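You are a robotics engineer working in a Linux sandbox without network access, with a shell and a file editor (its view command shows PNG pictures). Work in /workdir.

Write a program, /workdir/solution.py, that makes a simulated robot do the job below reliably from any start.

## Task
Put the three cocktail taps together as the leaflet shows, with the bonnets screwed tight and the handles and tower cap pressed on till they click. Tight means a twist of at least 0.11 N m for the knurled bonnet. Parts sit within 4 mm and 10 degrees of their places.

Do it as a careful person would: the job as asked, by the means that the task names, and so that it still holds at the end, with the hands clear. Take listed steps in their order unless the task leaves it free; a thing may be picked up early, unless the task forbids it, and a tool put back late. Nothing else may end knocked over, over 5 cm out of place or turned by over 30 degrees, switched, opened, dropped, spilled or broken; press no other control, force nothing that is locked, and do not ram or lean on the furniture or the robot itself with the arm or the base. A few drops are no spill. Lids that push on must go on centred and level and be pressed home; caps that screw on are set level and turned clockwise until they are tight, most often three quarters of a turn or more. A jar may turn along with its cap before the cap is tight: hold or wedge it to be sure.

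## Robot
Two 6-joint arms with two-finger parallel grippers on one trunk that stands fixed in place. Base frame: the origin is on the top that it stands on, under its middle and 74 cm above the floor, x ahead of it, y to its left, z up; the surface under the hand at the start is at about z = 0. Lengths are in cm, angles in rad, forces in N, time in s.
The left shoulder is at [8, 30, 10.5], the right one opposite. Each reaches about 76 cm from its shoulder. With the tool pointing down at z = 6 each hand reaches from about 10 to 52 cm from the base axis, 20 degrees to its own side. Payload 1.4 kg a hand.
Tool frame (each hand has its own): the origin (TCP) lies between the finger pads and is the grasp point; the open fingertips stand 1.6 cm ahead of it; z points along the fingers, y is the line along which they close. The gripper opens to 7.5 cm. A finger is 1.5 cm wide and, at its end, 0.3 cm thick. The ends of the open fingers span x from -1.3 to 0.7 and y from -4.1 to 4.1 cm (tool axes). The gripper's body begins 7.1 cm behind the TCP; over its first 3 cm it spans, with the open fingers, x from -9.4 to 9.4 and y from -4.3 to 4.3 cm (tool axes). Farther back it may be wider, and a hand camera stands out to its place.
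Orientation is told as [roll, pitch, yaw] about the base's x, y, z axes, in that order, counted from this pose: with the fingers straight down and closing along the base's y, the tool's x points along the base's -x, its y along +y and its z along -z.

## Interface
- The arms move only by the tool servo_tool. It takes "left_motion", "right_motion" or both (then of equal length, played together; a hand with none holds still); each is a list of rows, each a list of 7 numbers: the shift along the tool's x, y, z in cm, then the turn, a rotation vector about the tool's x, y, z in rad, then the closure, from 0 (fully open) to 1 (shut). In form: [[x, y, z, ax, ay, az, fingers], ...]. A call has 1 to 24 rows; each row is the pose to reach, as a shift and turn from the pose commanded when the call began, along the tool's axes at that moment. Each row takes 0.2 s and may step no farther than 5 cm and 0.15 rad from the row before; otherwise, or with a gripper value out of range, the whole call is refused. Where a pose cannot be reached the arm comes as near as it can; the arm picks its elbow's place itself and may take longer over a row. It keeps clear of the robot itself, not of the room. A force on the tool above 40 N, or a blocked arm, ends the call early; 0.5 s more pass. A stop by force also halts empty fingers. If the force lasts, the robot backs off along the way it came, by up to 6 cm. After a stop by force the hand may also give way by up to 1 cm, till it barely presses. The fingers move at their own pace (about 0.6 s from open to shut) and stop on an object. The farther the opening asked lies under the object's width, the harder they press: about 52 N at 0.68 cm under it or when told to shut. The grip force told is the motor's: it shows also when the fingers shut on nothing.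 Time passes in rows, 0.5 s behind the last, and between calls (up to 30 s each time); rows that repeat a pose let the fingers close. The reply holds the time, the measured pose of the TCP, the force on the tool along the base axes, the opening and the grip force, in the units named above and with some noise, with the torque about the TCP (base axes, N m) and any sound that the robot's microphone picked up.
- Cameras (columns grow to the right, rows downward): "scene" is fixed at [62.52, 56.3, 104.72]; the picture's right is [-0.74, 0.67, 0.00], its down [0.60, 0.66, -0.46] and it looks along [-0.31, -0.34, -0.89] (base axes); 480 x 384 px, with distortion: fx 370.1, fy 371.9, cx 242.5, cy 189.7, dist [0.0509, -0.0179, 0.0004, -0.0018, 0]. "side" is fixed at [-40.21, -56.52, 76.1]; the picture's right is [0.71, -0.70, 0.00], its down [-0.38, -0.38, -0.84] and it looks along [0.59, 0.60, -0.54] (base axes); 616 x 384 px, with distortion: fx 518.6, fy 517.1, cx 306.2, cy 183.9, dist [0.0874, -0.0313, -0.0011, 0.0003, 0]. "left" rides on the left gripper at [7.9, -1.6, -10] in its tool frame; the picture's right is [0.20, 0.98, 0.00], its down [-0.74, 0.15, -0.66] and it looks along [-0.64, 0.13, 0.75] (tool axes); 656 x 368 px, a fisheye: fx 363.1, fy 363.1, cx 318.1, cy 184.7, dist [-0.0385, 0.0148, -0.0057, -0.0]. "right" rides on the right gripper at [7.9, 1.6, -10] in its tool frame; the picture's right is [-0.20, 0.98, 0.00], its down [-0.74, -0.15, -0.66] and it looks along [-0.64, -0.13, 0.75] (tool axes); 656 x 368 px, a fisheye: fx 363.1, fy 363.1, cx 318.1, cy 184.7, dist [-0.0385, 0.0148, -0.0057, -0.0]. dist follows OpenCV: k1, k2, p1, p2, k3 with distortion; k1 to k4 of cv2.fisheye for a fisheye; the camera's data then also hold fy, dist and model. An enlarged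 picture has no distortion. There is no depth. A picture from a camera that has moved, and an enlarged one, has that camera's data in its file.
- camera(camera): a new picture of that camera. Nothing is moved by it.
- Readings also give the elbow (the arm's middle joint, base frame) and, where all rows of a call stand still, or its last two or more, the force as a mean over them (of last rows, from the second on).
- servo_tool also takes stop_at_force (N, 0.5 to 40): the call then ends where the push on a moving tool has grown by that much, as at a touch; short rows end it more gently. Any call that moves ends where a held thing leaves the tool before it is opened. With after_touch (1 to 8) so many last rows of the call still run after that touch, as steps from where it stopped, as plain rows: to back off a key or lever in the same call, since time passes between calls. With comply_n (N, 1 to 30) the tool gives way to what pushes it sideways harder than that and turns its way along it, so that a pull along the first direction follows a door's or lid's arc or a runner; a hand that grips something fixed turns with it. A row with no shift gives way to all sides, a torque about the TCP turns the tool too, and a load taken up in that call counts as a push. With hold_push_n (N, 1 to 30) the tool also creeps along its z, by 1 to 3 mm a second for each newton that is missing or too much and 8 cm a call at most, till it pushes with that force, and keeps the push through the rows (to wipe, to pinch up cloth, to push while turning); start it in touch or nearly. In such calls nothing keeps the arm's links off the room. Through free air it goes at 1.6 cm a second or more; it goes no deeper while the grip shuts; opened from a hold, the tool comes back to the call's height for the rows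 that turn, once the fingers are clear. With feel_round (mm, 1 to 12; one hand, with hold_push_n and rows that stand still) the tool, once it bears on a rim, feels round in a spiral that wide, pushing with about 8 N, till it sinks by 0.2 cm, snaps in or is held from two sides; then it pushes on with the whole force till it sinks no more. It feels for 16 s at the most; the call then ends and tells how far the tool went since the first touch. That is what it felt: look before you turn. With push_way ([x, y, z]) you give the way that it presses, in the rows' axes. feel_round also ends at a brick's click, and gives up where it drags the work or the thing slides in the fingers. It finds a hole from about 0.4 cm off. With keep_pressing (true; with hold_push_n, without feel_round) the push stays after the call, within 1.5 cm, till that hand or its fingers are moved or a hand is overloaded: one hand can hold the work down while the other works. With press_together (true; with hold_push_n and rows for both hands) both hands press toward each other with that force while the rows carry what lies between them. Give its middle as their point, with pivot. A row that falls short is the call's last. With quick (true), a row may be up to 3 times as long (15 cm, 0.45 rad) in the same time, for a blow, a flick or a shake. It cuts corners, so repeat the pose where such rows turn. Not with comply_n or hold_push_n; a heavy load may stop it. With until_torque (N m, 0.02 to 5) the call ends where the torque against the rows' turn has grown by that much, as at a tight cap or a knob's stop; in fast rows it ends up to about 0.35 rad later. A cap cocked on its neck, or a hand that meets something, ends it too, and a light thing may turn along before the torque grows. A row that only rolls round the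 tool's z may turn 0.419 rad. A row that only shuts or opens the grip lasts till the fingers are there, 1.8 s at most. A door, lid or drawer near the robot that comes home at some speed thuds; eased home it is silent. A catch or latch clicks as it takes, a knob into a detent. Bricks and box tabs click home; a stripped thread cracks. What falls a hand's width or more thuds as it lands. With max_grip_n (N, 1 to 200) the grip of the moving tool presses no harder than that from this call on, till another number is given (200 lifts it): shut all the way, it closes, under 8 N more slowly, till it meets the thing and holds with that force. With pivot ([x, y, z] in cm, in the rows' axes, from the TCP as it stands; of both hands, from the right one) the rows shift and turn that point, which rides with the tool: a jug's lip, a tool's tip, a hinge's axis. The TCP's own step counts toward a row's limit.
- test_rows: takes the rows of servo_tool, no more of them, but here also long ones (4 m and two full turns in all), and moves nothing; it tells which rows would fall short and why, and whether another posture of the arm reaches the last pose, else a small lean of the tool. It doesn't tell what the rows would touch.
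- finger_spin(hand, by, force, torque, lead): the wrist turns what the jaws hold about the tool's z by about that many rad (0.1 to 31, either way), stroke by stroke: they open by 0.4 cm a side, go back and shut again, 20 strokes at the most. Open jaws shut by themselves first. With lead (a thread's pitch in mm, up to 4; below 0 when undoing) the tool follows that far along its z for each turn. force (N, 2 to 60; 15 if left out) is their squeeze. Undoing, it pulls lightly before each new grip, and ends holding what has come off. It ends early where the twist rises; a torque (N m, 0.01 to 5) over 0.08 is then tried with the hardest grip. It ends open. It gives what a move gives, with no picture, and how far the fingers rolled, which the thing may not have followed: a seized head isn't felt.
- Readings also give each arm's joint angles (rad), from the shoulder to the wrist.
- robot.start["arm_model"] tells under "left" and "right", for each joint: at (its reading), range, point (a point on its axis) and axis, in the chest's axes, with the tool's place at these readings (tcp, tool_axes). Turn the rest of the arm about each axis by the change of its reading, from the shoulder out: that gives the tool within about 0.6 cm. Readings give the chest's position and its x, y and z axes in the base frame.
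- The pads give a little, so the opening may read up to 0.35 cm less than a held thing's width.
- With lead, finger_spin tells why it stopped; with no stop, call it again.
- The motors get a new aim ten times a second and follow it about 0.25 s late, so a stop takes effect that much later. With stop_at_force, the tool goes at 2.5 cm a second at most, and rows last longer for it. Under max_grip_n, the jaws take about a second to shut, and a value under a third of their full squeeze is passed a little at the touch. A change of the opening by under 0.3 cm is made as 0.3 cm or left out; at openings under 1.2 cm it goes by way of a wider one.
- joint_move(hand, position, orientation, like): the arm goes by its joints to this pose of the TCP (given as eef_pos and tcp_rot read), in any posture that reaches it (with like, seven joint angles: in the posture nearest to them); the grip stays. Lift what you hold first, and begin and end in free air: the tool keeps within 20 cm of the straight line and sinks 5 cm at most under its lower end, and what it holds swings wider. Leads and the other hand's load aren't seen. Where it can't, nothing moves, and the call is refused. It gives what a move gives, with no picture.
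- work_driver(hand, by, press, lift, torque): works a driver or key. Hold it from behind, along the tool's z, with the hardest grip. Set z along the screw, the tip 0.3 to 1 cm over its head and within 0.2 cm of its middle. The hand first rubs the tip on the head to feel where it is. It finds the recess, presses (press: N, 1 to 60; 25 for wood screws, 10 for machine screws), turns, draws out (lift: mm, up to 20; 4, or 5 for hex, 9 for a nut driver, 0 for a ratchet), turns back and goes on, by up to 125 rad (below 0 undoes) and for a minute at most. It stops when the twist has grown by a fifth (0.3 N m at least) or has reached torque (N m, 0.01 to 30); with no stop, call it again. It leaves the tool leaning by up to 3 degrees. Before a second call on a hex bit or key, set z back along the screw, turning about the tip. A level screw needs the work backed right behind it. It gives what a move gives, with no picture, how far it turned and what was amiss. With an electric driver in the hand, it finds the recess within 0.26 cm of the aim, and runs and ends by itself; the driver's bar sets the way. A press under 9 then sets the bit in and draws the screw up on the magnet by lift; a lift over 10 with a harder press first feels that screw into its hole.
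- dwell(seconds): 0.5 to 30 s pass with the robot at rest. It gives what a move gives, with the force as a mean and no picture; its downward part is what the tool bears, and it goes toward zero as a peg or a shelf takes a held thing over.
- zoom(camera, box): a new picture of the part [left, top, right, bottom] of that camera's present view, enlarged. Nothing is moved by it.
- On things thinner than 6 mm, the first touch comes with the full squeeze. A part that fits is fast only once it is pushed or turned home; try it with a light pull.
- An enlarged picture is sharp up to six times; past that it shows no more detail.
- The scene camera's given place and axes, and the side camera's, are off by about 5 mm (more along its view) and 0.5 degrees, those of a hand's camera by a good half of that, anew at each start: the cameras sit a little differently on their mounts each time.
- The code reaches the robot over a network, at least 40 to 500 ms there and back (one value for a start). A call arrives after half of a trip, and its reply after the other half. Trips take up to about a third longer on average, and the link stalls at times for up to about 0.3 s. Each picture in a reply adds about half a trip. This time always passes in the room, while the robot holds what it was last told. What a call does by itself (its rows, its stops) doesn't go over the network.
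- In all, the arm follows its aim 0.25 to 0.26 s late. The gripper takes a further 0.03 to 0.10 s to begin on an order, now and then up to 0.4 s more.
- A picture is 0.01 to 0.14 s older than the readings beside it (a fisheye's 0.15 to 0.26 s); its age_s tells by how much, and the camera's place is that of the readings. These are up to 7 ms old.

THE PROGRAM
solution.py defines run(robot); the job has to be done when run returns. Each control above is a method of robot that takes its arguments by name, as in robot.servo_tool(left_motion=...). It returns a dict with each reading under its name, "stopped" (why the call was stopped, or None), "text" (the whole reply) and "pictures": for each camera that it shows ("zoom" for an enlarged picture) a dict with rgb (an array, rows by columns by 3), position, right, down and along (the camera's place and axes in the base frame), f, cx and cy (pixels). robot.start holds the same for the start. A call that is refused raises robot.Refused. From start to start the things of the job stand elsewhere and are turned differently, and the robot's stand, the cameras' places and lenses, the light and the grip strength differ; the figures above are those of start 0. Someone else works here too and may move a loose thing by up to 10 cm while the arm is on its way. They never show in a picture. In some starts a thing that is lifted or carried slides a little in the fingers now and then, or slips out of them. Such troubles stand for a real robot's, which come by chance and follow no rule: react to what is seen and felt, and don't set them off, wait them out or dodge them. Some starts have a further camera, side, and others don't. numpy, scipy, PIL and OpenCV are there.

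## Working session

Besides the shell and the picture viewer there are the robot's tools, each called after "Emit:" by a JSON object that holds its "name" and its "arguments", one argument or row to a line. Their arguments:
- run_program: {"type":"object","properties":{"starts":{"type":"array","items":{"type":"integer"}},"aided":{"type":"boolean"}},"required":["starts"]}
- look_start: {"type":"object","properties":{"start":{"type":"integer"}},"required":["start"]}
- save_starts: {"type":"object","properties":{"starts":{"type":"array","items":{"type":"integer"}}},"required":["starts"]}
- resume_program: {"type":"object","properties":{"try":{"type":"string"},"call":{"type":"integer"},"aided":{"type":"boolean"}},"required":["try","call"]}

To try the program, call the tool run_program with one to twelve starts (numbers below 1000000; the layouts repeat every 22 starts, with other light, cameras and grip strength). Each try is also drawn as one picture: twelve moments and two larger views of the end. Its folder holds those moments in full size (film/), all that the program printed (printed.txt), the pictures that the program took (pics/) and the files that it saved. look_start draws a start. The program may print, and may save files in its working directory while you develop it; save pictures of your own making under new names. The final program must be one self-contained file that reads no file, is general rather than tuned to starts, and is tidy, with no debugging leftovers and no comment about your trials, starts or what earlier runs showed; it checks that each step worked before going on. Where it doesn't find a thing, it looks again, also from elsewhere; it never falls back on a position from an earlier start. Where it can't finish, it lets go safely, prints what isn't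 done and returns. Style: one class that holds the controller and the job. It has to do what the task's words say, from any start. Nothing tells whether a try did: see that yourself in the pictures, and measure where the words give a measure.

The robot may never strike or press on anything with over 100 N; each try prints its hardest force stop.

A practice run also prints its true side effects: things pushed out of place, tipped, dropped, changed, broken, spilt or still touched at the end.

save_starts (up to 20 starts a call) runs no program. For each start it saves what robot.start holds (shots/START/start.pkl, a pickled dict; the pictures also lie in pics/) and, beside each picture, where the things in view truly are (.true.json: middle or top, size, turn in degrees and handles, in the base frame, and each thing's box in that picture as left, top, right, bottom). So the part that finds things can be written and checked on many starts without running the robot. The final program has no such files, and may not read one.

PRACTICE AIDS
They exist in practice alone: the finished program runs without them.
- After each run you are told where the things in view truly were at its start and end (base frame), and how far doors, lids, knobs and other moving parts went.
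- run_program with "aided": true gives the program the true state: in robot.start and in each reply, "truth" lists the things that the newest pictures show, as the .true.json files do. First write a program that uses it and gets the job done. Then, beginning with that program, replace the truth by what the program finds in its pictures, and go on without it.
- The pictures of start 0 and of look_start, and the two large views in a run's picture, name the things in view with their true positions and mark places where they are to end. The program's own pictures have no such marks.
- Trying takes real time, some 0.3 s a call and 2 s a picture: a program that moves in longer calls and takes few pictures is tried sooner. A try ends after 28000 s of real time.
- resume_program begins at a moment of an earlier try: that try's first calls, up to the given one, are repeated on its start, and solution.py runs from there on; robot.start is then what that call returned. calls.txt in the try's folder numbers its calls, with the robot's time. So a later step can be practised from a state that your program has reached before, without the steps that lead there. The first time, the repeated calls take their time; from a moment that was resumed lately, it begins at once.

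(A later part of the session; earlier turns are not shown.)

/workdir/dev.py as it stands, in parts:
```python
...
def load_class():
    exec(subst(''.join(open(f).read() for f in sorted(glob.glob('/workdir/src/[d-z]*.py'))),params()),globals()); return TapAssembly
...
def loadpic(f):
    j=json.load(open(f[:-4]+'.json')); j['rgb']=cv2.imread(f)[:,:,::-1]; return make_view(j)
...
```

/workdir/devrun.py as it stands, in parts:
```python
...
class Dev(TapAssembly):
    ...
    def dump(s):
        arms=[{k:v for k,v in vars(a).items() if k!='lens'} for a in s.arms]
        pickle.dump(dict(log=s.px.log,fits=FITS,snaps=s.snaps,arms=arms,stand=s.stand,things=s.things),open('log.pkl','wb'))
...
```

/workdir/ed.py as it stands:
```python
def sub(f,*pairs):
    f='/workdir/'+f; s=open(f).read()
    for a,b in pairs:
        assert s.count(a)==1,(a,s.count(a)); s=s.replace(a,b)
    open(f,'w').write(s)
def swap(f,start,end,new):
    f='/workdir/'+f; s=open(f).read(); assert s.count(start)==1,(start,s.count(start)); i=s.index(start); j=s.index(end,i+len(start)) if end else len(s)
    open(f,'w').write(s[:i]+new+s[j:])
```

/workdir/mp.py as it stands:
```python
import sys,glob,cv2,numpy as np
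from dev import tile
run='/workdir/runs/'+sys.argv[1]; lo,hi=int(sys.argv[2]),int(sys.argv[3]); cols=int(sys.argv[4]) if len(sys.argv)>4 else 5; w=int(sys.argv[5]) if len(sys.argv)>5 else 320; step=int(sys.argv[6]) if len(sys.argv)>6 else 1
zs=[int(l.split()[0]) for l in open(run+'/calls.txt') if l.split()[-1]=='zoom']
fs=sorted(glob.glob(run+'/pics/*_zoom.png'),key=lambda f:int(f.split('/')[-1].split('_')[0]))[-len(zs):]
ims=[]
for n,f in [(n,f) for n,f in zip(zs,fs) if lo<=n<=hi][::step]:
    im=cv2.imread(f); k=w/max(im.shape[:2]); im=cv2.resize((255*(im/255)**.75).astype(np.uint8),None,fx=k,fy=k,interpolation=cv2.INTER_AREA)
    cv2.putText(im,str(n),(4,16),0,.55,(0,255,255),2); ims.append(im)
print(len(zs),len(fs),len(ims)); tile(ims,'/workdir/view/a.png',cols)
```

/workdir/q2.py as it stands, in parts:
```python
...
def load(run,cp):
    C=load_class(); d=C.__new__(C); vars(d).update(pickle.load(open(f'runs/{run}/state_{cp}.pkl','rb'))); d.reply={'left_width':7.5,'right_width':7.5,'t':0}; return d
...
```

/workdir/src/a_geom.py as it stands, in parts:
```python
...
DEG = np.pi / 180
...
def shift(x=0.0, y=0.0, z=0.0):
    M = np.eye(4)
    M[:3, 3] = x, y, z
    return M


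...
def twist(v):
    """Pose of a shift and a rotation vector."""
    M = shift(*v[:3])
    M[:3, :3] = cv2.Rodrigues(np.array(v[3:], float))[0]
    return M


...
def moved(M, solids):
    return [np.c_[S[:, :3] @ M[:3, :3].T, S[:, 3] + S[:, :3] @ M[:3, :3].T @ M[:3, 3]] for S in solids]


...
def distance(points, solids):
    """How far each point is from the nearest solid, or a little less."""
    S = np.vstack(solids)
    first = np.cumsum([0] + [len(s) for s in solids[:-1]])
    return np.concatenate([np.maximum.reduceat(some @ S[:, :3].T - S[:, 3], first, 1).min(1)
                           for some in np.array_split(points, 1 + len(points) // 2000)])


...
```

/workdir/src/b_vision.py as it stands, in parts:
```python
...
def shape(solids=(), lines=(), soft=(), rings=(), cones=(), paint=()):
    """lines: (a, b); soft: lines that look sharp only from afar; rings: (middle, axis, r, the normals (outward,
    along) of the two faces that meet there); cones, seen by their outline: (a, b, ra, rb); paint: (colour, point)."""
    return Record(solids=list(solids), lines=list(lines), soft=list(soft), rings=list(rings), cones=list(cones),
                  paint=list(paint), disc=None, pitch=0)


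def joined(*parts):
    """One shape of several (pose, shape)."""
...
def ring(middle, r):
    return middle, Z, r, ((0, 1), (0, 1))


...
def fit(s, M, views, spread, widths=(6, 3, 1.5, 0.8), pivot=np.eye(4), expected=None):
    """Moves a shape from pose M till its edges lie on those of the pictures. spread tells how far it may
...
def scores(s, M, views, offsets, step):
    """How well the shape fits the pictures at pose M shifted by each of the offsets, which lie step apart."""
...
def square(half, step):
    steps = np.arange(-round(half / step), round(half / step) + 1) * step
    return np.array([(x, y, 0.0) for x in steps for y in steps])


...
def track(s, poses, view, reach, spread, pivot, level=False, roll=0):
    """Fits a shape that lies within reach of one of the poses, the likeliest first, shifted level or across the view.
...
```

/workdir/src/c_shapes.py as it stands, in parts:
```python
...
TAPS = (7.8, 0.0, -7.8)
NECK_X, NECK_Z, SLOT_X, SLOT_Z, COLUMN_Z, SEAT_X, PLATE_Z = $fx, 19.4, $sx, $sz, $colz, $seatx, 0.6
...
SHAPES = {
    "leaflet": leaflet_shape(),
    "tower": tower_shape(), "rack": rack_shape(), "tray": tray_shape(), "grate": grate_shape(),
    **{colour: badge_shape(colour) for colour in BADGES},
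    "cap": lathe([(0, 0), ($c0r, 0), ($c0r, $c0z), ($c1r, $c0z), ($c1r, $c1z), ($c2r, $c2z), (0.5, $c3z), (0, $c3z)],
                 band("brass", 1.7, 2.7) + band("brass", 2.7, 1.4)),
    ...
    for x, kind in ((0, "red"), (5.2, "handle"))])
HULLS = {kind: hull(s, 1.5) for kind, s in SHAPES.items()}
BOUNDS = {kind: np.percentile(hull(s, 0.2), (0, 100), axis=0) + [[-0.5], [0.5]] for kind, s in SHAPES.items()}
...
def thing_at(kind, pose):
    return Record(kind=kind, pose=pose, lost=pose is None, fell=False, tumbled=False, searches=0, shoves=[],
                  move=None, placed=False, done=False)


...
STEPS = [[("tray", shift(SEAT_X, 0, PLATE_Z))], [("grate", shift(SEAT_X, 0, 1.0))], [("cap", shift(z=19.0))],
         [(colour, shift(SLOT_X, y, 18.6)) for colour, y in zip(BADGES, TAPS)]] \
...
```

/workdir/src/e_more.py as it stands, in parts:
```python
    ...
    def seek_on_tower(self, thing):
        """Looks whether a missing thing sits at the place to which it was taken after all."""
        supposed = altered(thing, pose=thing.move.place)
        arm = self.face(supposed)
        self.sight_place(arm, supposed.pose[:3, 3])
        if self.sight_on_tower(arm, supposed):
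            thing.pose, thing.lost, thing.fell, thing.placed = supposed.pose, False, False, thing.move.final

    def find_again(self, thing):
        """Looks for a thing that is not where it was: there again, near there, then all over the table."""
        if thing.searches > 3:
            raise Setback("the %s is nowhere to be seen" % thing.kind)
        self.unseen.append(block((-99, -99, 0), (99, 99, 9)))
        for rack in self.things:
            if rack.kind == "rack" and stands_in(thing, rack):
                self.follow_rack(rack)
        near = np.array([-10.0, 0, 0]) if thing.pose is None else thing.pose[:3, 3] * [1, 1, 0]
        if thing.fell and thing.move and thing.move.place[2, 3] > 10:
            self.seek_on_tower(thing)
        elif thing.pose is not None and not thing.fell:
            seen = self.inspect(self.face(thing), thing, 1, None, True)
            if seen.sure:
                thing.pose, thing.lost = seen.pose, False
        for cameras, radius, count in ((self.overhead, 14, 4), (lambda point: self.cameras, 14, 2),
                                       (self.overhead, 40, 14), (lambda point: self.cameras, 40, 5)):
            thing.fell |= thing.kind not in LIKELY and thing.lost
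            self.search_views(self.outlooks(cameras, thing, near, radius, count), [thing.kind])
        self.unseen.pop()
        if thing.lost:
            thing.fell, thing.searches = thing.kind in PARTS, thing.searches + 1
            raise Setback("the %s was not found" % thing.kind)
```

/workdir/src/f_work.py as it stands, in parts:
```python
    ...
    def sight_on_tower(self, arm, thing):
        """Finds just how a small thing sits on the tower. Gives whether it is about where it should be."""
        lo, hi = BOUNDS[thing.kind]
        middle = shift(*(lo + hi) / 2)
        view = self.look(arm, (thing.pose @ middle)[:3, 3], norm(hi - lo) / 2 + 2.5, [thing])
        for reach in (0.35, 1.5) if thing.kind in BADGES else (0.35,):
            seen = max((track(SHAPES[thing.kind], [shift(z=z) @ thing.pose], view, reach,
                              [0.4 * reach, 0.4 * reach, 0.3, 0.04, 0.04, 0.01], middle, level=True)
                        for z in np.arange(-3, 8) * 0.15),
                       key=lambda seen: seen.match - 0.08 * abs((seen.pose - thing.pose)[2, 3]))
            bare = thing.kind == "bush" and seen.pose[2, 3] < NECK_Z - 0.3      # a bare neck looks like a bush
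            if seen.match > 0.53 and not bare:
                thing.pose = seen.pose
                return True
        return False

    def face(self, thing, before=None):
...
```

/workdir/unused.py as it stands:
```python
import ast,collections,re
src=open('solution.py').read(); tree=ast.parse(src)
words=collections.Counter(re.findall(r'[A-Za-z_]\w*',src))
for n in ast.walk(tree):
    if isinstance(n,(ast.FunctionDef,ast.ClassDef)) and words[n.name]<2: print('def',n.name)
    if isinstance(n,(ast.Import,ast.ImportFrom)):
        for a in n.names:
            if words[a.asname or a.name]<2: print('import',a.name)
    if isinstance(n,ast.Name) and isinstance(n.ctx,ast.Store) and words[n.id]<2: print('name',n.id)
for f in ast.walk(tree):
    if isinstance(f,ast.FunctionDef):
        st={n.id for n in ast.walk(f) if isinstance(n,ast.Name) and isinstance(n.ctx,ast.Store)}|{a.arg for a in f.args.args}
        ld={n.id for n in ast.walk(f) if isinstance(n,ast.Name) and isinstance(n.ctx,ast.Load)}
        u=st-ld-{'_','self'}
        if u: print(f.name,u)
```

```bash
cd /workdir && cat > bu1.py <<'EOF'
from dev import *
D=pickle.load(open('bu.pkl','rb'))
def zooms(run):
    zs=[int(l.split()[0]) for l in open(run+'/calls.txt') if l.split()[-1]=='zoom']
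    return dict(zip(zs,sorted(glob.glob(run+'/pics/*_zoom.png'),key=lambda f:int(f.split('/')[-1].split('_')[0]))[-len(zs):]))
P=zooms('runs/052_start327'); stand=inv(shift(39.3,10.5)); tower=SHAPES['tower']
S=joined((np.eye(4),tower),*[(g,SHAPES[k]) for k,g in STEPS[2]+STEPS[3]],*[(shift(NECK_X,y,17.8),SHAPES['lever']) for y in TAPS])
new=[]
for n in (538,541,546,550):
    v=loadpic(P[n]); v.pose=stand@v.pose; pivot=shift(NECK_X,-7.8,19.4); ray=pivot[:3,3]-v.pose[:3,3]; ray/=norm(ray)
    across=np.cross(ray,Z)/norm(np.cross(ray,Z)); offs=square(4,.3)@[across,np.cross(ray,across),ray]; st=[]
    for roll,depth in product(range(-8,9,2),(-2,-1,0,1,2)):
        M=pivot@twist(np.r_[depth*ray,roll*DEG*ray])@inv(pivot); t=scores(S,M,[v],offs,.3); st.append((t.max(),shift(*offs[t.argmax()])@M))
    st.sort(key=lambda s:-s[0])
    seen=max((fit(S,M,[v],[2]*3+[.1]*3,(8,5,3,2,1.2,.8),pivot) for _,M in st[:8]),key=lambda s:s.match); print(n,seen.match)
    C=inv(seen.pose)@v.pose
    new.append(dict(run='052_start327',n=n+1,kind='lever',p=np.array([NECK_X,-7.8,17.8]),file=P[n+1],C=C,screens=None))
    new.append(dict(run='052_start327',n=n,kind='bush',p=np.array([NECK_X,0,19.4]),file=P[n],C=C,screens=None))
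pickle.dump(D+new,open('bu2.pkl','wb'))
EOF
OMP_NUM_THREADS=1 python3 bu1.py; cat > bu2.py <<'EOF'
from dev import *
D=pickle.load(open('bu2.pkl','rb')); ims=[]
NECK=shape(rings=[ring(0*Z,.67)])
for o in D:
    y=min(TAPS,key=lambda t:abs(t-o['p'][1])); goal=shift(NECK_X,y,19.4); v=loadpic(o['file']); v.pose=o['C']
    base=SHAPES['tower'].solids+moved(shift(NECK_X,y,17.8),SHAPES['lever'].solids)
    if o['screens'] is None:
        hand='left'; v.screens=base
    else: v.screens=o['screens']+base
    middle=shift(z=.5)
    seen=max((track(SHAPES['bush'],[shift(z=z)@goal],v,.35,[.14,.14,.3,.04,.04,.01],middle,level=True) for z in np.arange(-3,8)*.15),key=lambda s:s.match-.08*abs((s.pose-goal)[2,3]))
    ray=v.pose[:3,3]-goal[:3,3]
    rim=track(shape(rings=[ring(0*Z,.67),ring(0*Z,1.0)]),[goal],v,.15,[.05,.05,.05,.005,.005,.001],np.eye(4),level=True)
    inner=fit(NECK,rim.pose,[v],[.01]*3+[.001]*3,(.9,))
    print(o['run'],o['n'],o['kind'],'elev %d far %d'%(np.arcsin(ray[2]/norm(ray))/DEG,norm(ray)),'match %.2f'%seen.match,'off',(seen.pose-goal)[:3,3].round(2),'paint %.2f own %.2f'%(seen.paint,seen.own),'rim %.2f inner %.2f'%(rim.match,inner.match),flush=True)
EOF
OMP_NUM_THREADS=1 python3 bu2.py > a.txt; sort -k3,3 -s a.txt
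```

```text
538 0.6929014032962544
541 0.717524755424701
546 0.7333486149913653
550 0.6907690096007527
036_start47 748 bush elev 41 far 17 match 0.70 off [-0.22  0.15  0.17] paint 0.75 own 0.34 rim 0.73 inner 0.00
036_start47 932 bush elev 26 far 17 match 0.72 off [-0.21 -0.12  0.1 ] paint 1.00 own 0.33 rim 0.76 inner 0.00
036_start47 953 bush elev 36 far 18 match 0.77 off [ 0.03  0.14 -0.09] paint 1.00 own 0.48 rim 0.69 inner 0.00
036_start67 448 bush elev 43 far 17 match 0.79 off [-0.16  0.09  0.21] paint 0.69 own 0.30 rim 0.75 inner 0.00
036_start67 662 bush elev 27 far 17 match 0.75 off [-0.26 -0.19  0.11] paint 1.00 own 0.35 rim 0.72 inner 0.00
036_start67 815 bush elev -1 far 16 match 0.85 off [-0.01 -0.04 -0.03] paint 1.00 own 0.28 rim 0.00 inner 0.00
036_start68 647 bush elev 42 far 18 match 0.70 off [-0.13 -0.12  0.2 ] paint 0.15 own 0.34 rim 0.78 inner 0.00
036_start68 837 bush elev 42 far 17 match 0.68 off [-0.19 -0.01  0.15] paint 1.00 own 0.34 rim 0.77 inner 0.00
036_start68 873 bush elev 28 far 17 match 0.74 off [-0.24 -0.28  0.16] paint 0.89 own 0.42 rim 0.77 inner 0.00
037_start76 334 bush elev 42 far 17 match 0.73 off [-0.17 -0.17  0.18] paint 0.57 own 0.36 rim 0.71 inner 0.00
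037_start79 383 bush elev 43 far 18 match 0.74 off [-0.14  0.18  0.24] paint 0.90 own 0.25 rim 0.75 inner 0.00
037_start79 581 bush elev 27 far 18 match 0.74 off [-0.19 -0.22  0.17] paint 0.89 own 0.28 rim 0.71 inner 0.00
037_start79 604 bush elev 42 far 18 match 0.70 off [-0.11 -0.19  0.14] paint 1.00 own 0.31 rim 0.72 inner 0.00
040_start88 675 bush elev 38 far 17 match 0.72 off [-0.23  0.1   0.21] paint 0.67 own 0.25 rim 0.68 inner 0.00
040_start88 1036 bush elev 35 far 17 match 0.72 off [-0.01 -0.14  0.11] paint 0.75 own 0.45 rim 0.73 inner 0.00
040_start92 771 bush elev 42 far 17 match 0.69 off [-0.32  0.09  0.3 ] paint 0.49 own 0.38 rim 0.74 inner 0.00
040_start92 1168 bush elev 33 far 17 match 0.76 off [-0.09 -0.19  0.18] paint 0.75 own 0.37 rim 0.69 inner 0.00
040_start92 1287 bush elev 78 far 19 match 0.75 off [ 0.08 -0.07  0.55] paint 1.00 own 0.40 rim 0.78 inner 0.00
044_start82 472 bush elev 13 far 16 match 0.69 off [-0.05 -0.05  0.06] paint 0.25 own 0.38 rim 0.78 inner 0.00
044_start82 772 bush elev 25 far 17 match 0.72 off [-0.13 -0.16  0.11] paint 0.59 own 0.33 rim 0.72 inner 0.00
044_start82 794 bush elev 33 far 17 match 0.71 off [-0.14 -0.09  0.13] paint 0.99 own 0.33 rim 0.70 inner 0.00
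044_start97 1959 bush elev 14 far 16 match 0.73 off [-0.06 -0.14  0.04] paint 0.00 own 0.40 rim 0.72 inner 0.00
044_start97 2537 bush elev 23 far 17 match 0.77 off [-0.   -0.08  0.05] paint 0.75 own 0.30 rim 0.73 inner 0.00
044_start97 2559 bush elev 33 far 18 match 0.76 off [-0.09 -0.26  0.16] paint 0.79 own 0.32 rim 0.77 inner 0.00
045_start112 382 bush elev 40 far 18 match 0.73 off [-0.27 -0.22  0.22] paint 0.31 own 0.35 rim 0.71 inner 0.00
045_start112 583 bush elev 41 far 18 match 0.72 off [-0.12 -0.1   0.15] paint 0.91 own 0.34 rim 0.78 inner 0.00
045_start112 622 bush elev 27 far 18 match 0.75 off [-0.12 -0.14  0.09] paint 0.98 own 0.43 rim 0.75 inner 0.00
045_start123 405 bush elev 41 far 17 match 0.68 off [-0.03  0.05  0.13] paint 0.68 own 0.27 rim 0.62 inner 0.00
045_start123 591 bush elev 27 far 17 match 0.77 off [-0.02 -0.15  0.1 ] paint 0.75 own 0.38 rim 0.77 inner 0.00
045_start123 611 bush elev 40 far 18 match 0.76 off [-0.15 -0.2   0.19] paint 1.00 own 0.41 rim 0.72 inner 0.00
045_start20 483 bush elev 43 far 18 match 0.75 off [-0.17  0.07  0.23] paint 0.60 own 0.39 rim 0.74 inner 0.00
045_start20 703 bush elev 30 far 17 match 0.74 off [-0.22 -0.24  0.14] paint 1.00 own 0.31 rim 0.57 inner 0.00
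045_start20 726 bush elev 43 far 17 match 0.70 off [-0.07 -0.1   0.1 ] paint 1.00 own 0.38 rim 0.75 inner 0.00
045_start21 454 bush elev 41 far 18 match 0.71 off [-0.3   0.07  0.27] paint 0.52 own 0.32 rim 0.74 inner 0.00
045_start21 642 bush elev 27 far 17 match 0.76 off [-0.13 -0.18  0.15] paint 1.00 own 0.34 rim 0.69 inner 0.00
045_start21 666 bush elev 41 far 18 match 0.67 off [-0.12  0.09  0.17] paint 0.13 own 0.32 rim 0.69 inner 0.00
046_start104 464 bush elev 15 far 16 match 0.79 off [-0.    0.04  0.01] paint 0.25 own 0.55 rim 0.63 inner 0.62
046_start104 771 bush elev 23 far 17 match 0.80 off [-0.07 -0.14  0.04] paint 0.75 own 0.38 rim 0.72 inner 0.00
046_start104 793 bush elev 32 far 17 match 0.79 off [ 0.02  0.04 -0.05] paint 0.77 own 0.24 rim 0.75 inner 0.00
046_start119 635 bush elev 13 far 17 match 0.66 off [-0.01  0.05  0.02] paint 0.25 own 0.52 rim 0.65 inner 0.00
046_start131 373 bush elev 42 far 18 match 0.76 off [-0.14  0.07  0.16] paint 0.64 own 0.28 rim 0.73 inner 0.00
046_start131 548 bush elev 28 far 17 match 0.69 off [-0.23 -0.18  0.16] paint 0.64 own 0.29 rim 0.70 inner 0.00
046_start131 571 bush elev 36 far 17 match 0.76 off [-0.09  0.08  0.14] paint 0.00 own 0.28 rim 0.73 inner 0.00
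046_start143 327 bush elev 42 far 18 match 0.73 off [-0.27  0.05  0.19] paint 0.64 own 0.39 rim 0.78 inner 0.00
046_start143 512 bush elev 33 far 17 match 0.71 off [-0.1  -0.23  0.16] paint 0.75 own 0.41 rim 0.70 inner 0.00
046_start143 534 bush elev 24 far 17 match 0.71 off [-0.04  0.07  0.06] paint 0.00 own 0.43 rim 0.72 inner 0.00
047_start119 906 bush elev 24 far 17 match 0.72 off [-0.07 -0.18  0.07] paint 0.72 own 0.35 rim 0.71 inner 0.00
047_start119 925 bush elev 34 far 17 match 0.75 off [-0.05 -0.15  0.14] paint 0.75 own 0.41 rim 0.65 inner 0.00
052_start327 538 bush elev 52 far 30 match 0.77 off [-0.08 -0.01  0.23] paint 1.00 own 0.23 rim 0.45 inner 0.19
052_start327 541 bush elev 51 far 22 match 0.80 off [-0.1  -0.02  0.25] paint 1.00 own 0.21 rim 0.48 inner 0.25
052_start327 546 bush elev 48 far 16 match 0.77 off [-0.05  0.04  0.12] paint 0.92 own 0.28 rim 0.40 inner 0.04
052_start327 550 bush elev 41 far 20 match 0.78 off [-0.05  0.03  0.11] paint 0.64 own 0.25 rim 0.41 inner 0.06
036_start47 723 lever elev 41 far 17 match 0.58 off [-0.23  0.13 -0.7 ] paint 0.50 own 0.27 rim 0.77 inner 0.74
036_start47 887 lever elev 28 far 17 match 0.43 off [-0.49  0.3   0.68] paint 0.00 own 0.19 rim 0.80 inner 0.80
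036_start47 908 lever elev 38 far 17 match 0.53 off [-0.16 -0.16 -0.76] paint 0.51 own 0.25 rim 0.76 inner 0.72
036_start67 422 lever elev 43 far 17 match 0.68 off [-0.29  0.15 -0.6 ] paint 0.52 own 0.22 rim 0.79 inner 0.72
036_start67 619 lever elev 28 far 17 match 0.47 off [-0.4   0.32 -0.04] paint 0.25 own 0.19 rim 0.81 inner 0.00
036_start67 641 lever elev 38 far 18 match 0.63 off [-0.22 -0.29 -0.66] paint 0.00 own 0.31 rim 0.78 inner 0.75
036_start68 624 lever elev 43 far 17 match 0.66 off [-0.21 -0.24 -0.57] paint 0.01 own 0.24 rim 0.76 inner 0.72
036_start68 797 lever elev 29 far 17 match 0.53 off [-0.1  -0.08 -0.84] paint 0.33 own 0.21 rim 0.78 inner 0.78
036_start68 817 lever elev 43 far 17 match 0.64 off [-0.36 -0.13 -0.57] paint 0.33 own 0.27 rim 0.79 inner 0.72
037_start76 311 lever elev 43 far 17 match 0.61 off [-0.19 -0.21 -0.63] paint 0.00 own 0.25 rim 0.72 inner 0.70
037_start79 359 lever elev 39 far 18 match 0.63 off [-0.26 -0.33 -0.6 ] paint 0.33 own 0.30 rim 0.75 inner 0.76
037_start79 536 lever elev 27 far 17 match 0.47 off [-0.44  0.38 -0.06] paint 0.00 own 0.17 rim 0.79 inner 0.83
037_start79 558 lever elev 41 far 18 match 0.61 off [-0.22 -0.22 -0.66] paint 0.33 own 0.23 rim 0.78 inner 0.74
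040_start88 620 lever elev 34 far 17 match 0.49 off [ 0.23  0.49 -0.1 ] paint 0.32 own 0.16 rim 0.74 inner 0.72
040_start88 905 lever elev 40 far 17 match 0.59 off [-0.21 -0.21 -0.68] paint 0.40 own 0.33 rim 0.77 inner 0.75
040_start88 994 lever elev 35 far 16 match 0.57 off [-0.06 -0.15 -0.82] paint 0.25 own 0.34 rim 0.75 inner 0.76
040_start92 713 lever elev 43 far 17 match 0.60 off [-0.26  0.15 -0.62] paint 0.56 own 0.26 rim 0.78 inner 0.76
040_start92 973 lever elev 35 far 17 match 0.61 off [-0.06 -0.13 -0.82] paint 0.00 own 0.29 rim 0.79 inner 0.77
040_start92 1125 lever elev -34 far 14 match 0.60 off [ 0.02 -0.07 -0.98] paint 0.29 own 0.36 rim 0.00 inner 0.00
044_start82 428 lever elev 18 far 15 match 0.39 off [ 0.49 -0.19  0.15] paint 0.25 own 0.18 rim 0.71 inner 0.82
044_start82 726 lever elev 24 far 16 match 0.38 off [-0.08 -0.11 -0.  ] paint 0.00 own 0.17 rim 0.79 inner 0.79
044_start82 748 lever elev 35 far 17 match 0.53 off [-0.06 -0.09 -0.85] paint 0.33 own 0.24 rim 0.76 inner 0.77
044_start97 1918 lever elev 18 far 16 match 0.47 off [ 0.47 -0.23 -0.24] paint 0.00 own 0.26 rim 0.76 inner 0.83
044_start97 2495 lever elev 24 far 17 match 0.47 off [-0.07  0.   -0.74] paint 0.25 own 0.18 rim 0.82 inner 0.84
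044_start97 2516 lever elev 35 far 17 match 0.60 off [-0.11 -0.22 -0.71] paint 0.33 own 0.24 rim 0.80 inner 0.75
045_start112 360 lever elev 42 far 18 match 0.62 off [-0.22 -0.19 -0.68] paint 0.11 own 0.25 rim 0.76 inner 0.74
045_start112 543 lever elev 28 far 18 match 0.50 off [-0.08 -0.06 -0.87] paint 0.33 own 0.22 rim 0.79 inner 0.78
045_start112 562 lever elev 42 far 18 match 0.64 off [-0.33 -0.15 -0.61] paint 0.46 own 0.27 rim 0.76 inner 0.67
045_start123 383 lever elev 38 far 18 match 0.68 off [-0.24 -0.29 -0.62] paint 0.00 own 0.27 rim 0.80 inner 0.76
045_start123 550 lever elev 29 far 18 match 0.37 off [-0.29  0.28  0.16] paint 0.00 own 0.18 rim 0.82 inner 0.80
045_start123 570 lever elev 42 far 18 match 0.68 off [-0.41 -0.33 -0.45] paint 0.33 own 0.31 rim 0.80 inner 0.74
045_start20 460 lever elev 35 far 18 match 0.56 off [-0.14  0.04 -0.8 ] paint 0.39 own 0.24 rim 0.76 inner 0.74
045_start20 658 lever elev 29 far 17 match 0.47 off [-0.32  0.42  0.1 ] paint 0.25 own 0.18 rim 0.80 inner 0.80
045_start20 680 lever elev 44 far 17 match 0.65 off [-0.26 -0.32 -0.53] paint 0.47 own 0.29 rim 0.79 inner 0.75
045_start21 432 lever elev 37 far 17 match 0.47 off [ 0.29  0.4  -0.11] paint 0.74 own 0.18 rim 0.75 inner 0.76
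045_start21 601 lever elev 29 far 17 match 0.48 off [-0.3   0.41 -0.03] paint 0.22 own 0.20 rim 0.79 inner 0.82
045_start21 621 lever elev 38 far 17 match 0.55 off [-0.12 -0.17 -0.76] paint 0.33 own 0.25 rim 0.77 inner 0.72
046_start104 428 lever elev 15 far 16 match 0.31 off [ 0.43 -0.29  0.03] paint 0.00 own 0.10 rim 0.74 inner 0.82
046_start104 729 lever elev 24 far 16 match 0.39 off [-0.44  0.21 -0.12] paint 0.00 own 0.18 rim 0.83 inner 0.84
046_start104 748 lever elev 34 far 17 match 0.61 off [-0.14 -0.21 -0.77] paint 0.33 own 0.32 rim 0.77 inner 0.74
046_start119 578 lever elev 16 far 16 match 0.39 off [ 0.59 -0.03  0.03] paint 0.33 own 0.15 rim 0.72 inner 0.82
046_start131 350 lever elev 37 far 17 match 0.63 off [-0.12  0.05 -0.81] paint 0.40 own 0.19 rim 0.80 inner 0.74
046_start131 505 lever elev 28 far 17 match 0.40 off [-0.23  0.14  0.  ] paint 0.00 own 0.19 rim 0.79 inner 0.81
046_start131 528 lever elev 38 far 18 match 0.58 off [-0.24 -0.25 -0.69] paint 0.33 own 0.29 rim 0.76 inner 0.75
046_start143 284 lever elev 43 far 18 match 0.64 off [-0.29  0.12 -0.61] paint 0.66 own 0.27 rim 0.78 inner 0.73
046_start143 470 lever elev 29 far 16 match 0.45 off [-0.28  0.44 -0.03] paint 0.28 own 0.19 rim 0.79 inner 0.81
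046_start143 489 lever elev 43 far 17 match 0.57 off [-0.25 -0.32 -0.6 ] paint 0.33 own 0.33 rim 0.76 inner 0.74
047_start119 864 lever elev 24 far 16 match 0.48 off [-0.08  0.   -0.84] paint 0.00 own 0.21 rim 0.81 inner 0.84
047_start119 885 lever elev 35 far 17 match 0.60 off [-0.12 -0.21 -0.76] paint 0.33 own 0.32 rim 0.78 inner 0.76
052_start327 539 lever elev 57 far 28 match 0.60 off [-0.44 -0.09 -0.2 ] paint 0.50 own 0.29 rim 0.77 inner 0.72
052_start327 542 lever elev 54 far 22 match 0.59 off [-0.49  0.03 -0.24] paint 0.50 own 0.33 rim 0.70 inner 0.73
052_start327 547 lever elev 41 far 18 match 0.65 off [-0.37  0.34 -0.51] paint 0.00 own 0.23 rim 0.75 inner 0.65
052_start327 551 lever elev 41 far 21 match 0.56 off [-0.2   0.07 -0.74] paint 0.00 own 0.27 rim 0.77 inner 0.68
```

```bash
cd /workdir && cat > bu3.py <<'EOF'
from dev import *
D=pickle.load(open('bu2.pkl','rb')); R={'bush':[],'lever':[]}
for o in D:
    y=min(TAPS,key=lambda t:abs(t-o['p'][1])); goal=shift(NECK_X,y,19.4); v=loadpic(o['file']); v.pose=o['C']
    base=SHAPES['tower'].solids+moved(shift(NECK_X,y,17.8),SHAPES['lever'].solids)
    v.screens=base+[S for S in (o['screens'] or []) if distance(np.array([[NECK_X,y,19.9]]),[S])[0]>0]
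    ray=v.pose[:3,3]-goal[:3,3]
    rim=track(shape(rings=[ring(0*Z,.67),ring(0*Z,1.0)]),[goal],v,.15,[.05,.05,.05,.005,.005,.001],np.eye(4),level=True)
    f1=fit(shape(rings=[ring(0*Z,.67),ring(0*Z,1.0)]),goal,[v],[.05]*3+[.005]*3,(3,2,1.2,.9))
    f2=fit(shape(rings=[ring(0*Z,.67)]),goal,[v],[.05]*3+[.005]*3,(3,2,1.2,.9))
    R[o['kind']].append((np.arcsin(ray[2]/norm(ray))/DEG,rim.match,rim.count,f1.match,f1.count,f2.match,f2.count))
for k in R: A=np.array(R[k]); print(k); print(A[A[:,0].argsort()].round(2))
EOF
OMP_NUM_THREADS=1 python3 bu3.py
```

```text
bush
[[ -1.04   0.     0.     0.     0.     0.     0.  ]
 [ 13.75   0.48 111.     0.48 111.     0.     0.  ]
 [ 13.99   0.49 110.     0.45 109.     0.49  42.  ]
 [ 14.8    0.51  68.     0.54  67.     0.     0.  ]
 [ 15.9    0.47 108.     0.47 108.     0.     0.  ]
 [ 23.2    0.56  68.     0.58  66.     0.     0.  ]
 [ 23.46   0.58  65.     0.58  65.     0.     0.  ]
 [ 24.02   0.51  68.     0.34 109.     0.     0.  ]
 [ 24.3    0.53  66.     0.55  62.     0.     0.  ]
 [ 25.58   0.45 107.     0.44 109.     0.     0.  ]
 [ 26.9    0.56  61.     0.55  62.     0.     0.  ]
 [ 27.38   0.34 108.     0.34 110.     0.     0.  ]
 [ 27.52   0.55  66.     0.36 108.     0.     0.  ]
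 [ 27.58   0.4  108.     0.4  108.     0.     0.  ]
 [ 27.83   0.57  66.     0.56  66.     0.     0.  ]
 [ 27.98   0.42 110.     0.42 110.     0.     0.  ]
 [ 28.16   0.35 108.     0.35 108.     0.     0.  ]
 [ 28.47   0.56  66.     0.57  66.     0.     0.  ]
 [ 30.08   0.36 107.     0.36 107.     0.     0.  ]
 [ 32.6    0.38 108.     0.38 108.     0.06  42.  ]
 [ 33.13   0.39 108.     0.38 108.     0.     0.  ]
 [ 33.22   0.55  67.     0.34 109.     0.     0.  ]
 [ 33.23   0.41 109.     0.4  109.     0.     0.  ]
 [ 33.62   0.39 108.     0.38 108.     0.     0.  ]
 [ 34.02   0.55  66.     0.36 108.     0.     0.  ]
 [ 35.18   0.38 109.     0.38 109.     0.     0.  ]
 [ 36.81   0.4  107.     0.4  107.     0.     0.  ]
 [ 36.9    0.35 108.     0.35 108.     0.05  41.  ]
 [ 38.22   0.39 108.     0.37 109.     0.     0.  ]
 [ 40.75   0.36 108.     0.36 108.     0.04  41.  ]
 [ 40.86   0.38 108.     0.36 108.     0.     0.  ]
 [ 41.15   0.36 107.     0.36 107.     0.04  41.  ]
 [ 41.21   0.37 107.     0.36 109.     0.     0.  ]
 [ 41.37   0.54  65.     0.31 108.     0.     0.  ]
 [ 41.49   0.37 109.     0.34 107.     0.     0.  ]
 [ 41.8    0.36 107.     0.36 107.     0.     0.  ]
 [ 41.98   0.41  49.     0.41  49.     0.     0.  ]
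 [ 42.08   0.39 108.     0.38 108.     0.09  41.  ]
 [ 42.15   0.36 108.     0.36 108.     0.    41.  ]
 [ 42.26   0.37 107.     0.33 108.     0.     0.  ]
 [ 42.31   0.4  109.     0.37 107.     0.     0.  ]
 [ 42.31   0.37 108.     0.34 107.     0.03  42.  ]
 [ 42.38   0.36 108.     0.36 108.     0.04  41.  ]
 [ 42.4    0.35 108.     0.35 107.     0.     0.  ]
 [ 43.01   0.41 107.     0.39 107.     0.     0.  ]
 [ 43.34   0.36 108.     0.36 108.     0.     0.  ]
 [ 43.48   0.37 107.     0.35 108.     0.     0.  ]
 [ 43.84   0.45 107.     0.42 108.     0.22  42.  ]
 [ 48.76   0.4   51.     0.39  51.     0.     0.  ]
 [ 51.66   0.48  39.     0.44  39.     0.     0.  ]
 [ 52.82   0.45  46.     0.45  46.     0.     0.  ]
 [ 78.85   0.57 119.     0.48 110.     0.42  41.  ]]
lever
[[-34.2    0.     0.     0.     0.     0.     0.  ]
 [ 15.58   0.74  89.     0.74  89.     0.83  34.  ]
 [ 16.33   0.72  89.     0.71  89.     0.81  34.  ]
 [ 18.3    0.76  89.     0.76  89.     0.83  34.  ]
 [ 18.94   0.71  90.     0.71  90.     0.82  35.  ]
 [ 24.55   0.82  89.     0.82  89.     0.84  34.  ]
 [ 24.66   0.83  89.     0.82  89.     0.84  34.  ]
 [ 24.79   0.81  89.     0.81  89.     0.84  34.  ]
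 [ 24.89   0.79  89.     0.79  89.     0.81  34.  ]
 [ 27.92   0.79  89.     0.79  89.     0.82  34.  ]
 [ 28.37   0.81  54.     0.81  54.     0.     0.  ]
 [ 28.54   0.8   89.     0.8   89.     0.79  34.  ]
 [ 28.83   0.79  89.     0.79  89.     0.78  34.  ]
 [ 29.     0.79  89.     0.79  89.     0.81  34.  ]
 [ 29.08   0.79  90.     0.79  90.     0.81  35.  ]
 [ 29.48   0.78  90.     0.78  90.     0.     0.  ]
 [ 29.58   0.81  90.     0.81  90.     0.81  34.  ]
 [ 29.62   0.78  89.     0.78  89.     0.78  34.  ]
 [ 29.94   0.8   90.     0.8   90.     0.79  35.  ]
 [ 34.58   0.74  90.     0.74  90.     0.73  34.  ]
 [ 34.78   0.77  91.     0.77  91.     0.75  34.  ]
 [ 35.07   0.78  89.     0.78  89.     0.75  34.  ]
 [ 35.16   0.76  91.     0.76  91.     0.75  34.  ]
 [ 35.37   0.75  90.     0.75  90.     0.75  35.  ]
 [ 35.42   0.8   90.     0.8   90.     0.79  34.  ]
 [ 35.52   0.77  90.     0.77  90.     0.76  34.  ]
 [ 35.89   0.75  90.     0.75  90.     0.77  35.  ]
 [ 37.52   0.8   89.     0.8   89.     0.76  34.  ]
 [ 37.71   0.75  89.     0.75  89.     0.74  35.  ]
 [ 38.03   0.76  89.     0.76  89.     0.72  34.  ]
 [ 38.21   0.76  89.     0.76  89.     0.72  34.  ]
 [ 38.27   0.78  89.     0.78  89.     0.74  34.  ]
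 [ 38.28   0.79  90.     0.79  90.     0.75  34.  ]
 [ 38.42   0.77  89.     0.77  89.     0.7   34.  ]
 [ 39.21   0.75  89.     0.75  89.     0.76  34.  ]
 [ 40.67   0.77  89.     0.77  89.     0.75  34.  ]
 [ 41.09   0.75 105.     0.75 105.     0.65  41.  ]
 [ 41.09   0.77 103.     0.77 103.     0.68  40.  ]
 [ 41.6    0.78  89.     0.77  89.     0.7   34.  ]
 [ 41.8    0.77  89.     0.76  89.     0.75  34.  ]
 [ 42.03   0.8   88.     0.8   88.     0.76  34.  ]
 [ 42.2    0.76  89.     0.76  89.     0.73  34.  ]
 [ 42.44   0.76  89.     0.76  89.     0.69  34.  ]
 [ 43.11   0.76  89.     0.76  89.     0.     0.  ]
 [ 43.22   0.76  88.     0.76  88.     0.71  34.  ]
 [ 43.36   0.78  89.     0.78  89.     0.74  34.  ]
 [ 43.42   0.78  89.     0.78  89.     0.72  35.  ]
 [ 43.43   0.78  89.     0.77  89.     0.77  34.  ]
 [ 43.57   0.71  89.     0.71  88.     0.71  34.  ]
 [ 43.94   0.79  88.     0.79  88.     0.72  34.  ]
 [ 44.09   0.79  88.     0.79  88.     0.74  34.  ]
 [ 54.13   0.7  109.     0.7  109.     0.74  42.  ]
 [ 57.45   0.77 107.     0.77 107.     0.73  41.  ]]
```

```bash
cd /workdir && sed -i 's/f2=fit(shape(rings=\[ring(0\*Z,.67)\]),goal,\[v\],\[.05\]\*3+\[.005\]\*3,(3,2,1.2,.9))/f2=fit(shape(rings=[ring(0*Z,.67),ring(0*Z,1.0)]),goal,[v],[.06,.06,.001,.001,.001,.001],(3,2,1.2,.9))/' bu3.py && OMP_NUM_THREADS=1 python3 bu3.py | awk '/^[bl]/{print} /\[/{gsub(/[\[\]]/,""); printf "%s/%s ",$6,$7}'; echo; python3 mp.py 052_start324 560 1137 14 130 1
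```

```text
bush
0./0. 0.47/111. 0.45/111. 0.44/109. 0.44/110. 0.48/111. 0.37/111. 0.34/107. 0.43/110. 0.44/110. 0.36/110. 0.34/110. 0.36/108. 0.41/108. 0.42/109. 0.42/110. 0.35/108. 0.37/110. 0.37/107. 0.39/108. 0.39/108. 0.34/109. 0.41/109. 0.38/108. 0.36/108. 0.38/109. 0.4/107. 0.35/108. 0.37/109. 0.36/108. 0.35/108. 0.35/107. 0.36/109. 0.31/108. 0.37/109. 0.37/107. 0.41/49. 0.38/108. 0.36/108. 0.37/107. 0.36/107. 0.33/107. 0.36/108. 0.34/107. 0.39/107. 0.37/107. 0.36/107. 0.42/108. 0.39/53. 0.45/39. 0.46/46. 0.47/110. lever
0./0. 0.74/89. 0.71/89. 0.75/89. 0.71/90. 0.82/89. 0.83/89. 0.81/89. 0.79/89. 0.78/89. 0.81/89. 0.8/89. 0.79/89. 0.79/89. 0.79/90. 0.78/90. 0.81/90. 0.78/89. 0.79/90. 0.74/90. 0.77/91. 0.77/89. 0.76/91. 0.75/90. 0.8/90. 0.77/90. 0.75/91. 0.8/89. 0.75/90. 0.77/89. 0.76/89. 0.79/89. 0.79/90. 0.77/89. 0.75/89. 0.77/89. 0.75/105. 0.77/103. 0.78/89. 0.76/89. 0.8/88. 0.76/89. 0.76/89. 0.76/89. 0.76/88. 0.78/89. 0.78/90. 0.77/89. 0.71/88. 0.79/88. 0.79/88. 0.7/109. 0.77/107. 
241 241 80
```

View /workdir/view/a.png

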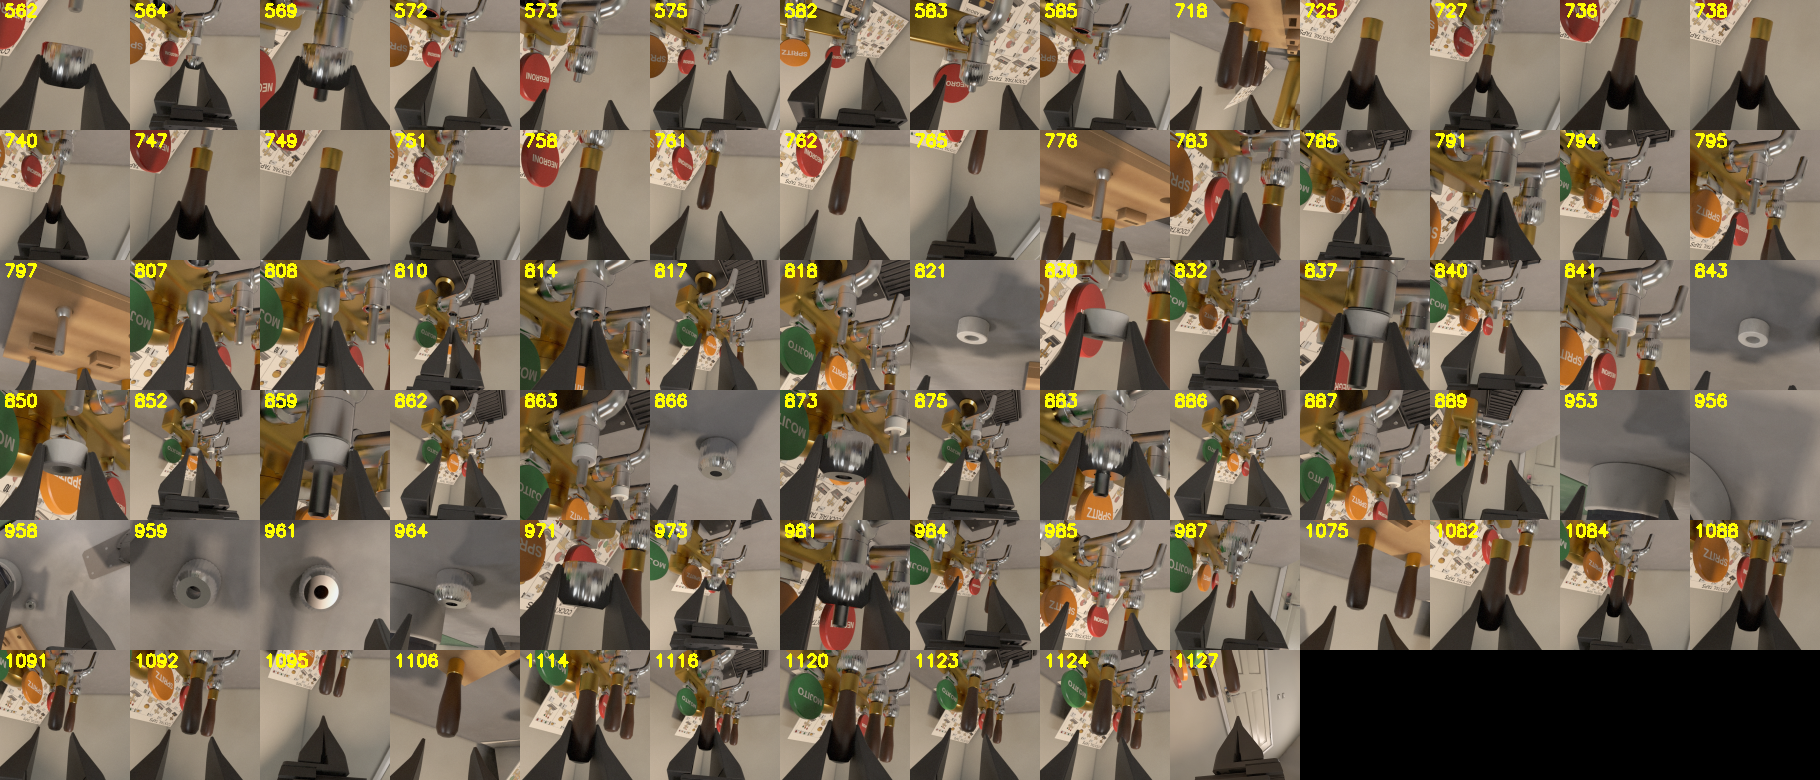

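```bash
cd /workdir && cat > e1.py <<'EOF'
from ed import sub
sub('src/c_shapes.py',
 ('''HULLS = {kind''','''NECK_RIM = shape(rings=[ring(0 * Z, r) for r in ($fro, $fri)])
HULLS = {kind'''))
sub('src/f_work.py',
 ('''            bare = thing.kind == "bush" and seen.pose[2, 3] < NECK_Z - 0.3      # a bare neck looks like a bush
            if seen.match > 0.53 and not bare:
                thing.pose = seen.pose
                return True
        return False
''','''            if seen.match > 0.53 and not (thing.kind == "bush" and self.neck_is_bare(seen)):
                thing.pose = seen.pose
                return True
        return False

    @staticmethod
    def neck_is_bare(seen):
        """Whether what looks like a bush is a tap's neck: it sits too low, or the rim shows that it would hide."""
        neck = shift(NECK_X, min(TAPS, key=lambda y: abs(y - seen.pose[1, 3])), NECK_Z)
        rim = fit(NECK_RIM, neck, [seen.view], [0.06] * 2 + [0.001] * 4, (3, 2, 1.2, 0.9))
        return seen.pose[2, 3] - NECK_Z < (0.4 if rim.match > 0.6 else -0.3)
'''))
sub('src/e_more.py',
 ('''        if thing.fell and thing.move and thing.move.place[2, 3] > 10:
            self.seek_on_tower(thing)
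''','''        if thing.fell and thing.move and thing.move.place[2, 3] > 10 \\
                and (thing.searches or norm((thing.pose - thing.move.place)[:3, 3]) < 18):
            self.seek_on_tower(thing)
'''))
EOF
python3 e1.py && python3 build.py && cat > bu4.py <<'EOF'
from dev import *
T=load_class(); D=pickle.load(open('bu2.pkl','rb')); res={}
for o in D[int(sys.argv[1])::2]:
    y=min(TAPS,key=lambda t:abs(t-o['p'][1])); goal=shift(NECK_X,y,19.4); v=loadpic(o['file']); v.pose=o['C']
    v.screens=SHAPES['tower'].solids+moved(shift(NECK_X,y,17.8),SHAPES['lever'].solids)+[S for S in (o['screens'] or []) if distance(np.array([[NECK_X,y,19.9]]),[S])[0]>0]
    d=T.__new__(T); d.look=lambda *a:v
    k=(o['kind'],bool(d.sight_on_tower(None,thing_at('bush',goal)))); res[k]=res.get(k,0)+1
print(res)
EOF
(OMP_NUM_THREADS=1 python3 bu4.py 0 & OMP_NUM_THREADS=1 python3 bu4.py 1; wait); python3 unused.py; awk 'length>120{print FILENAME": "FNR}' solution.py
```

```text
2292 lines
{('bush', True): 21, ('lever', False): 31}
{('lever', False): 22, ('bush', True): 31}
def __init__
survey {'attempt'}
assemble {'attempt'}
```

```bash
cd /workdir && cp solution.py old/solution_053.py && cp -r src old/src_053 && md5sum solution.py
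```

```text
5f60a95376fdc731e2ef5991e9ddced0  solution.py
```

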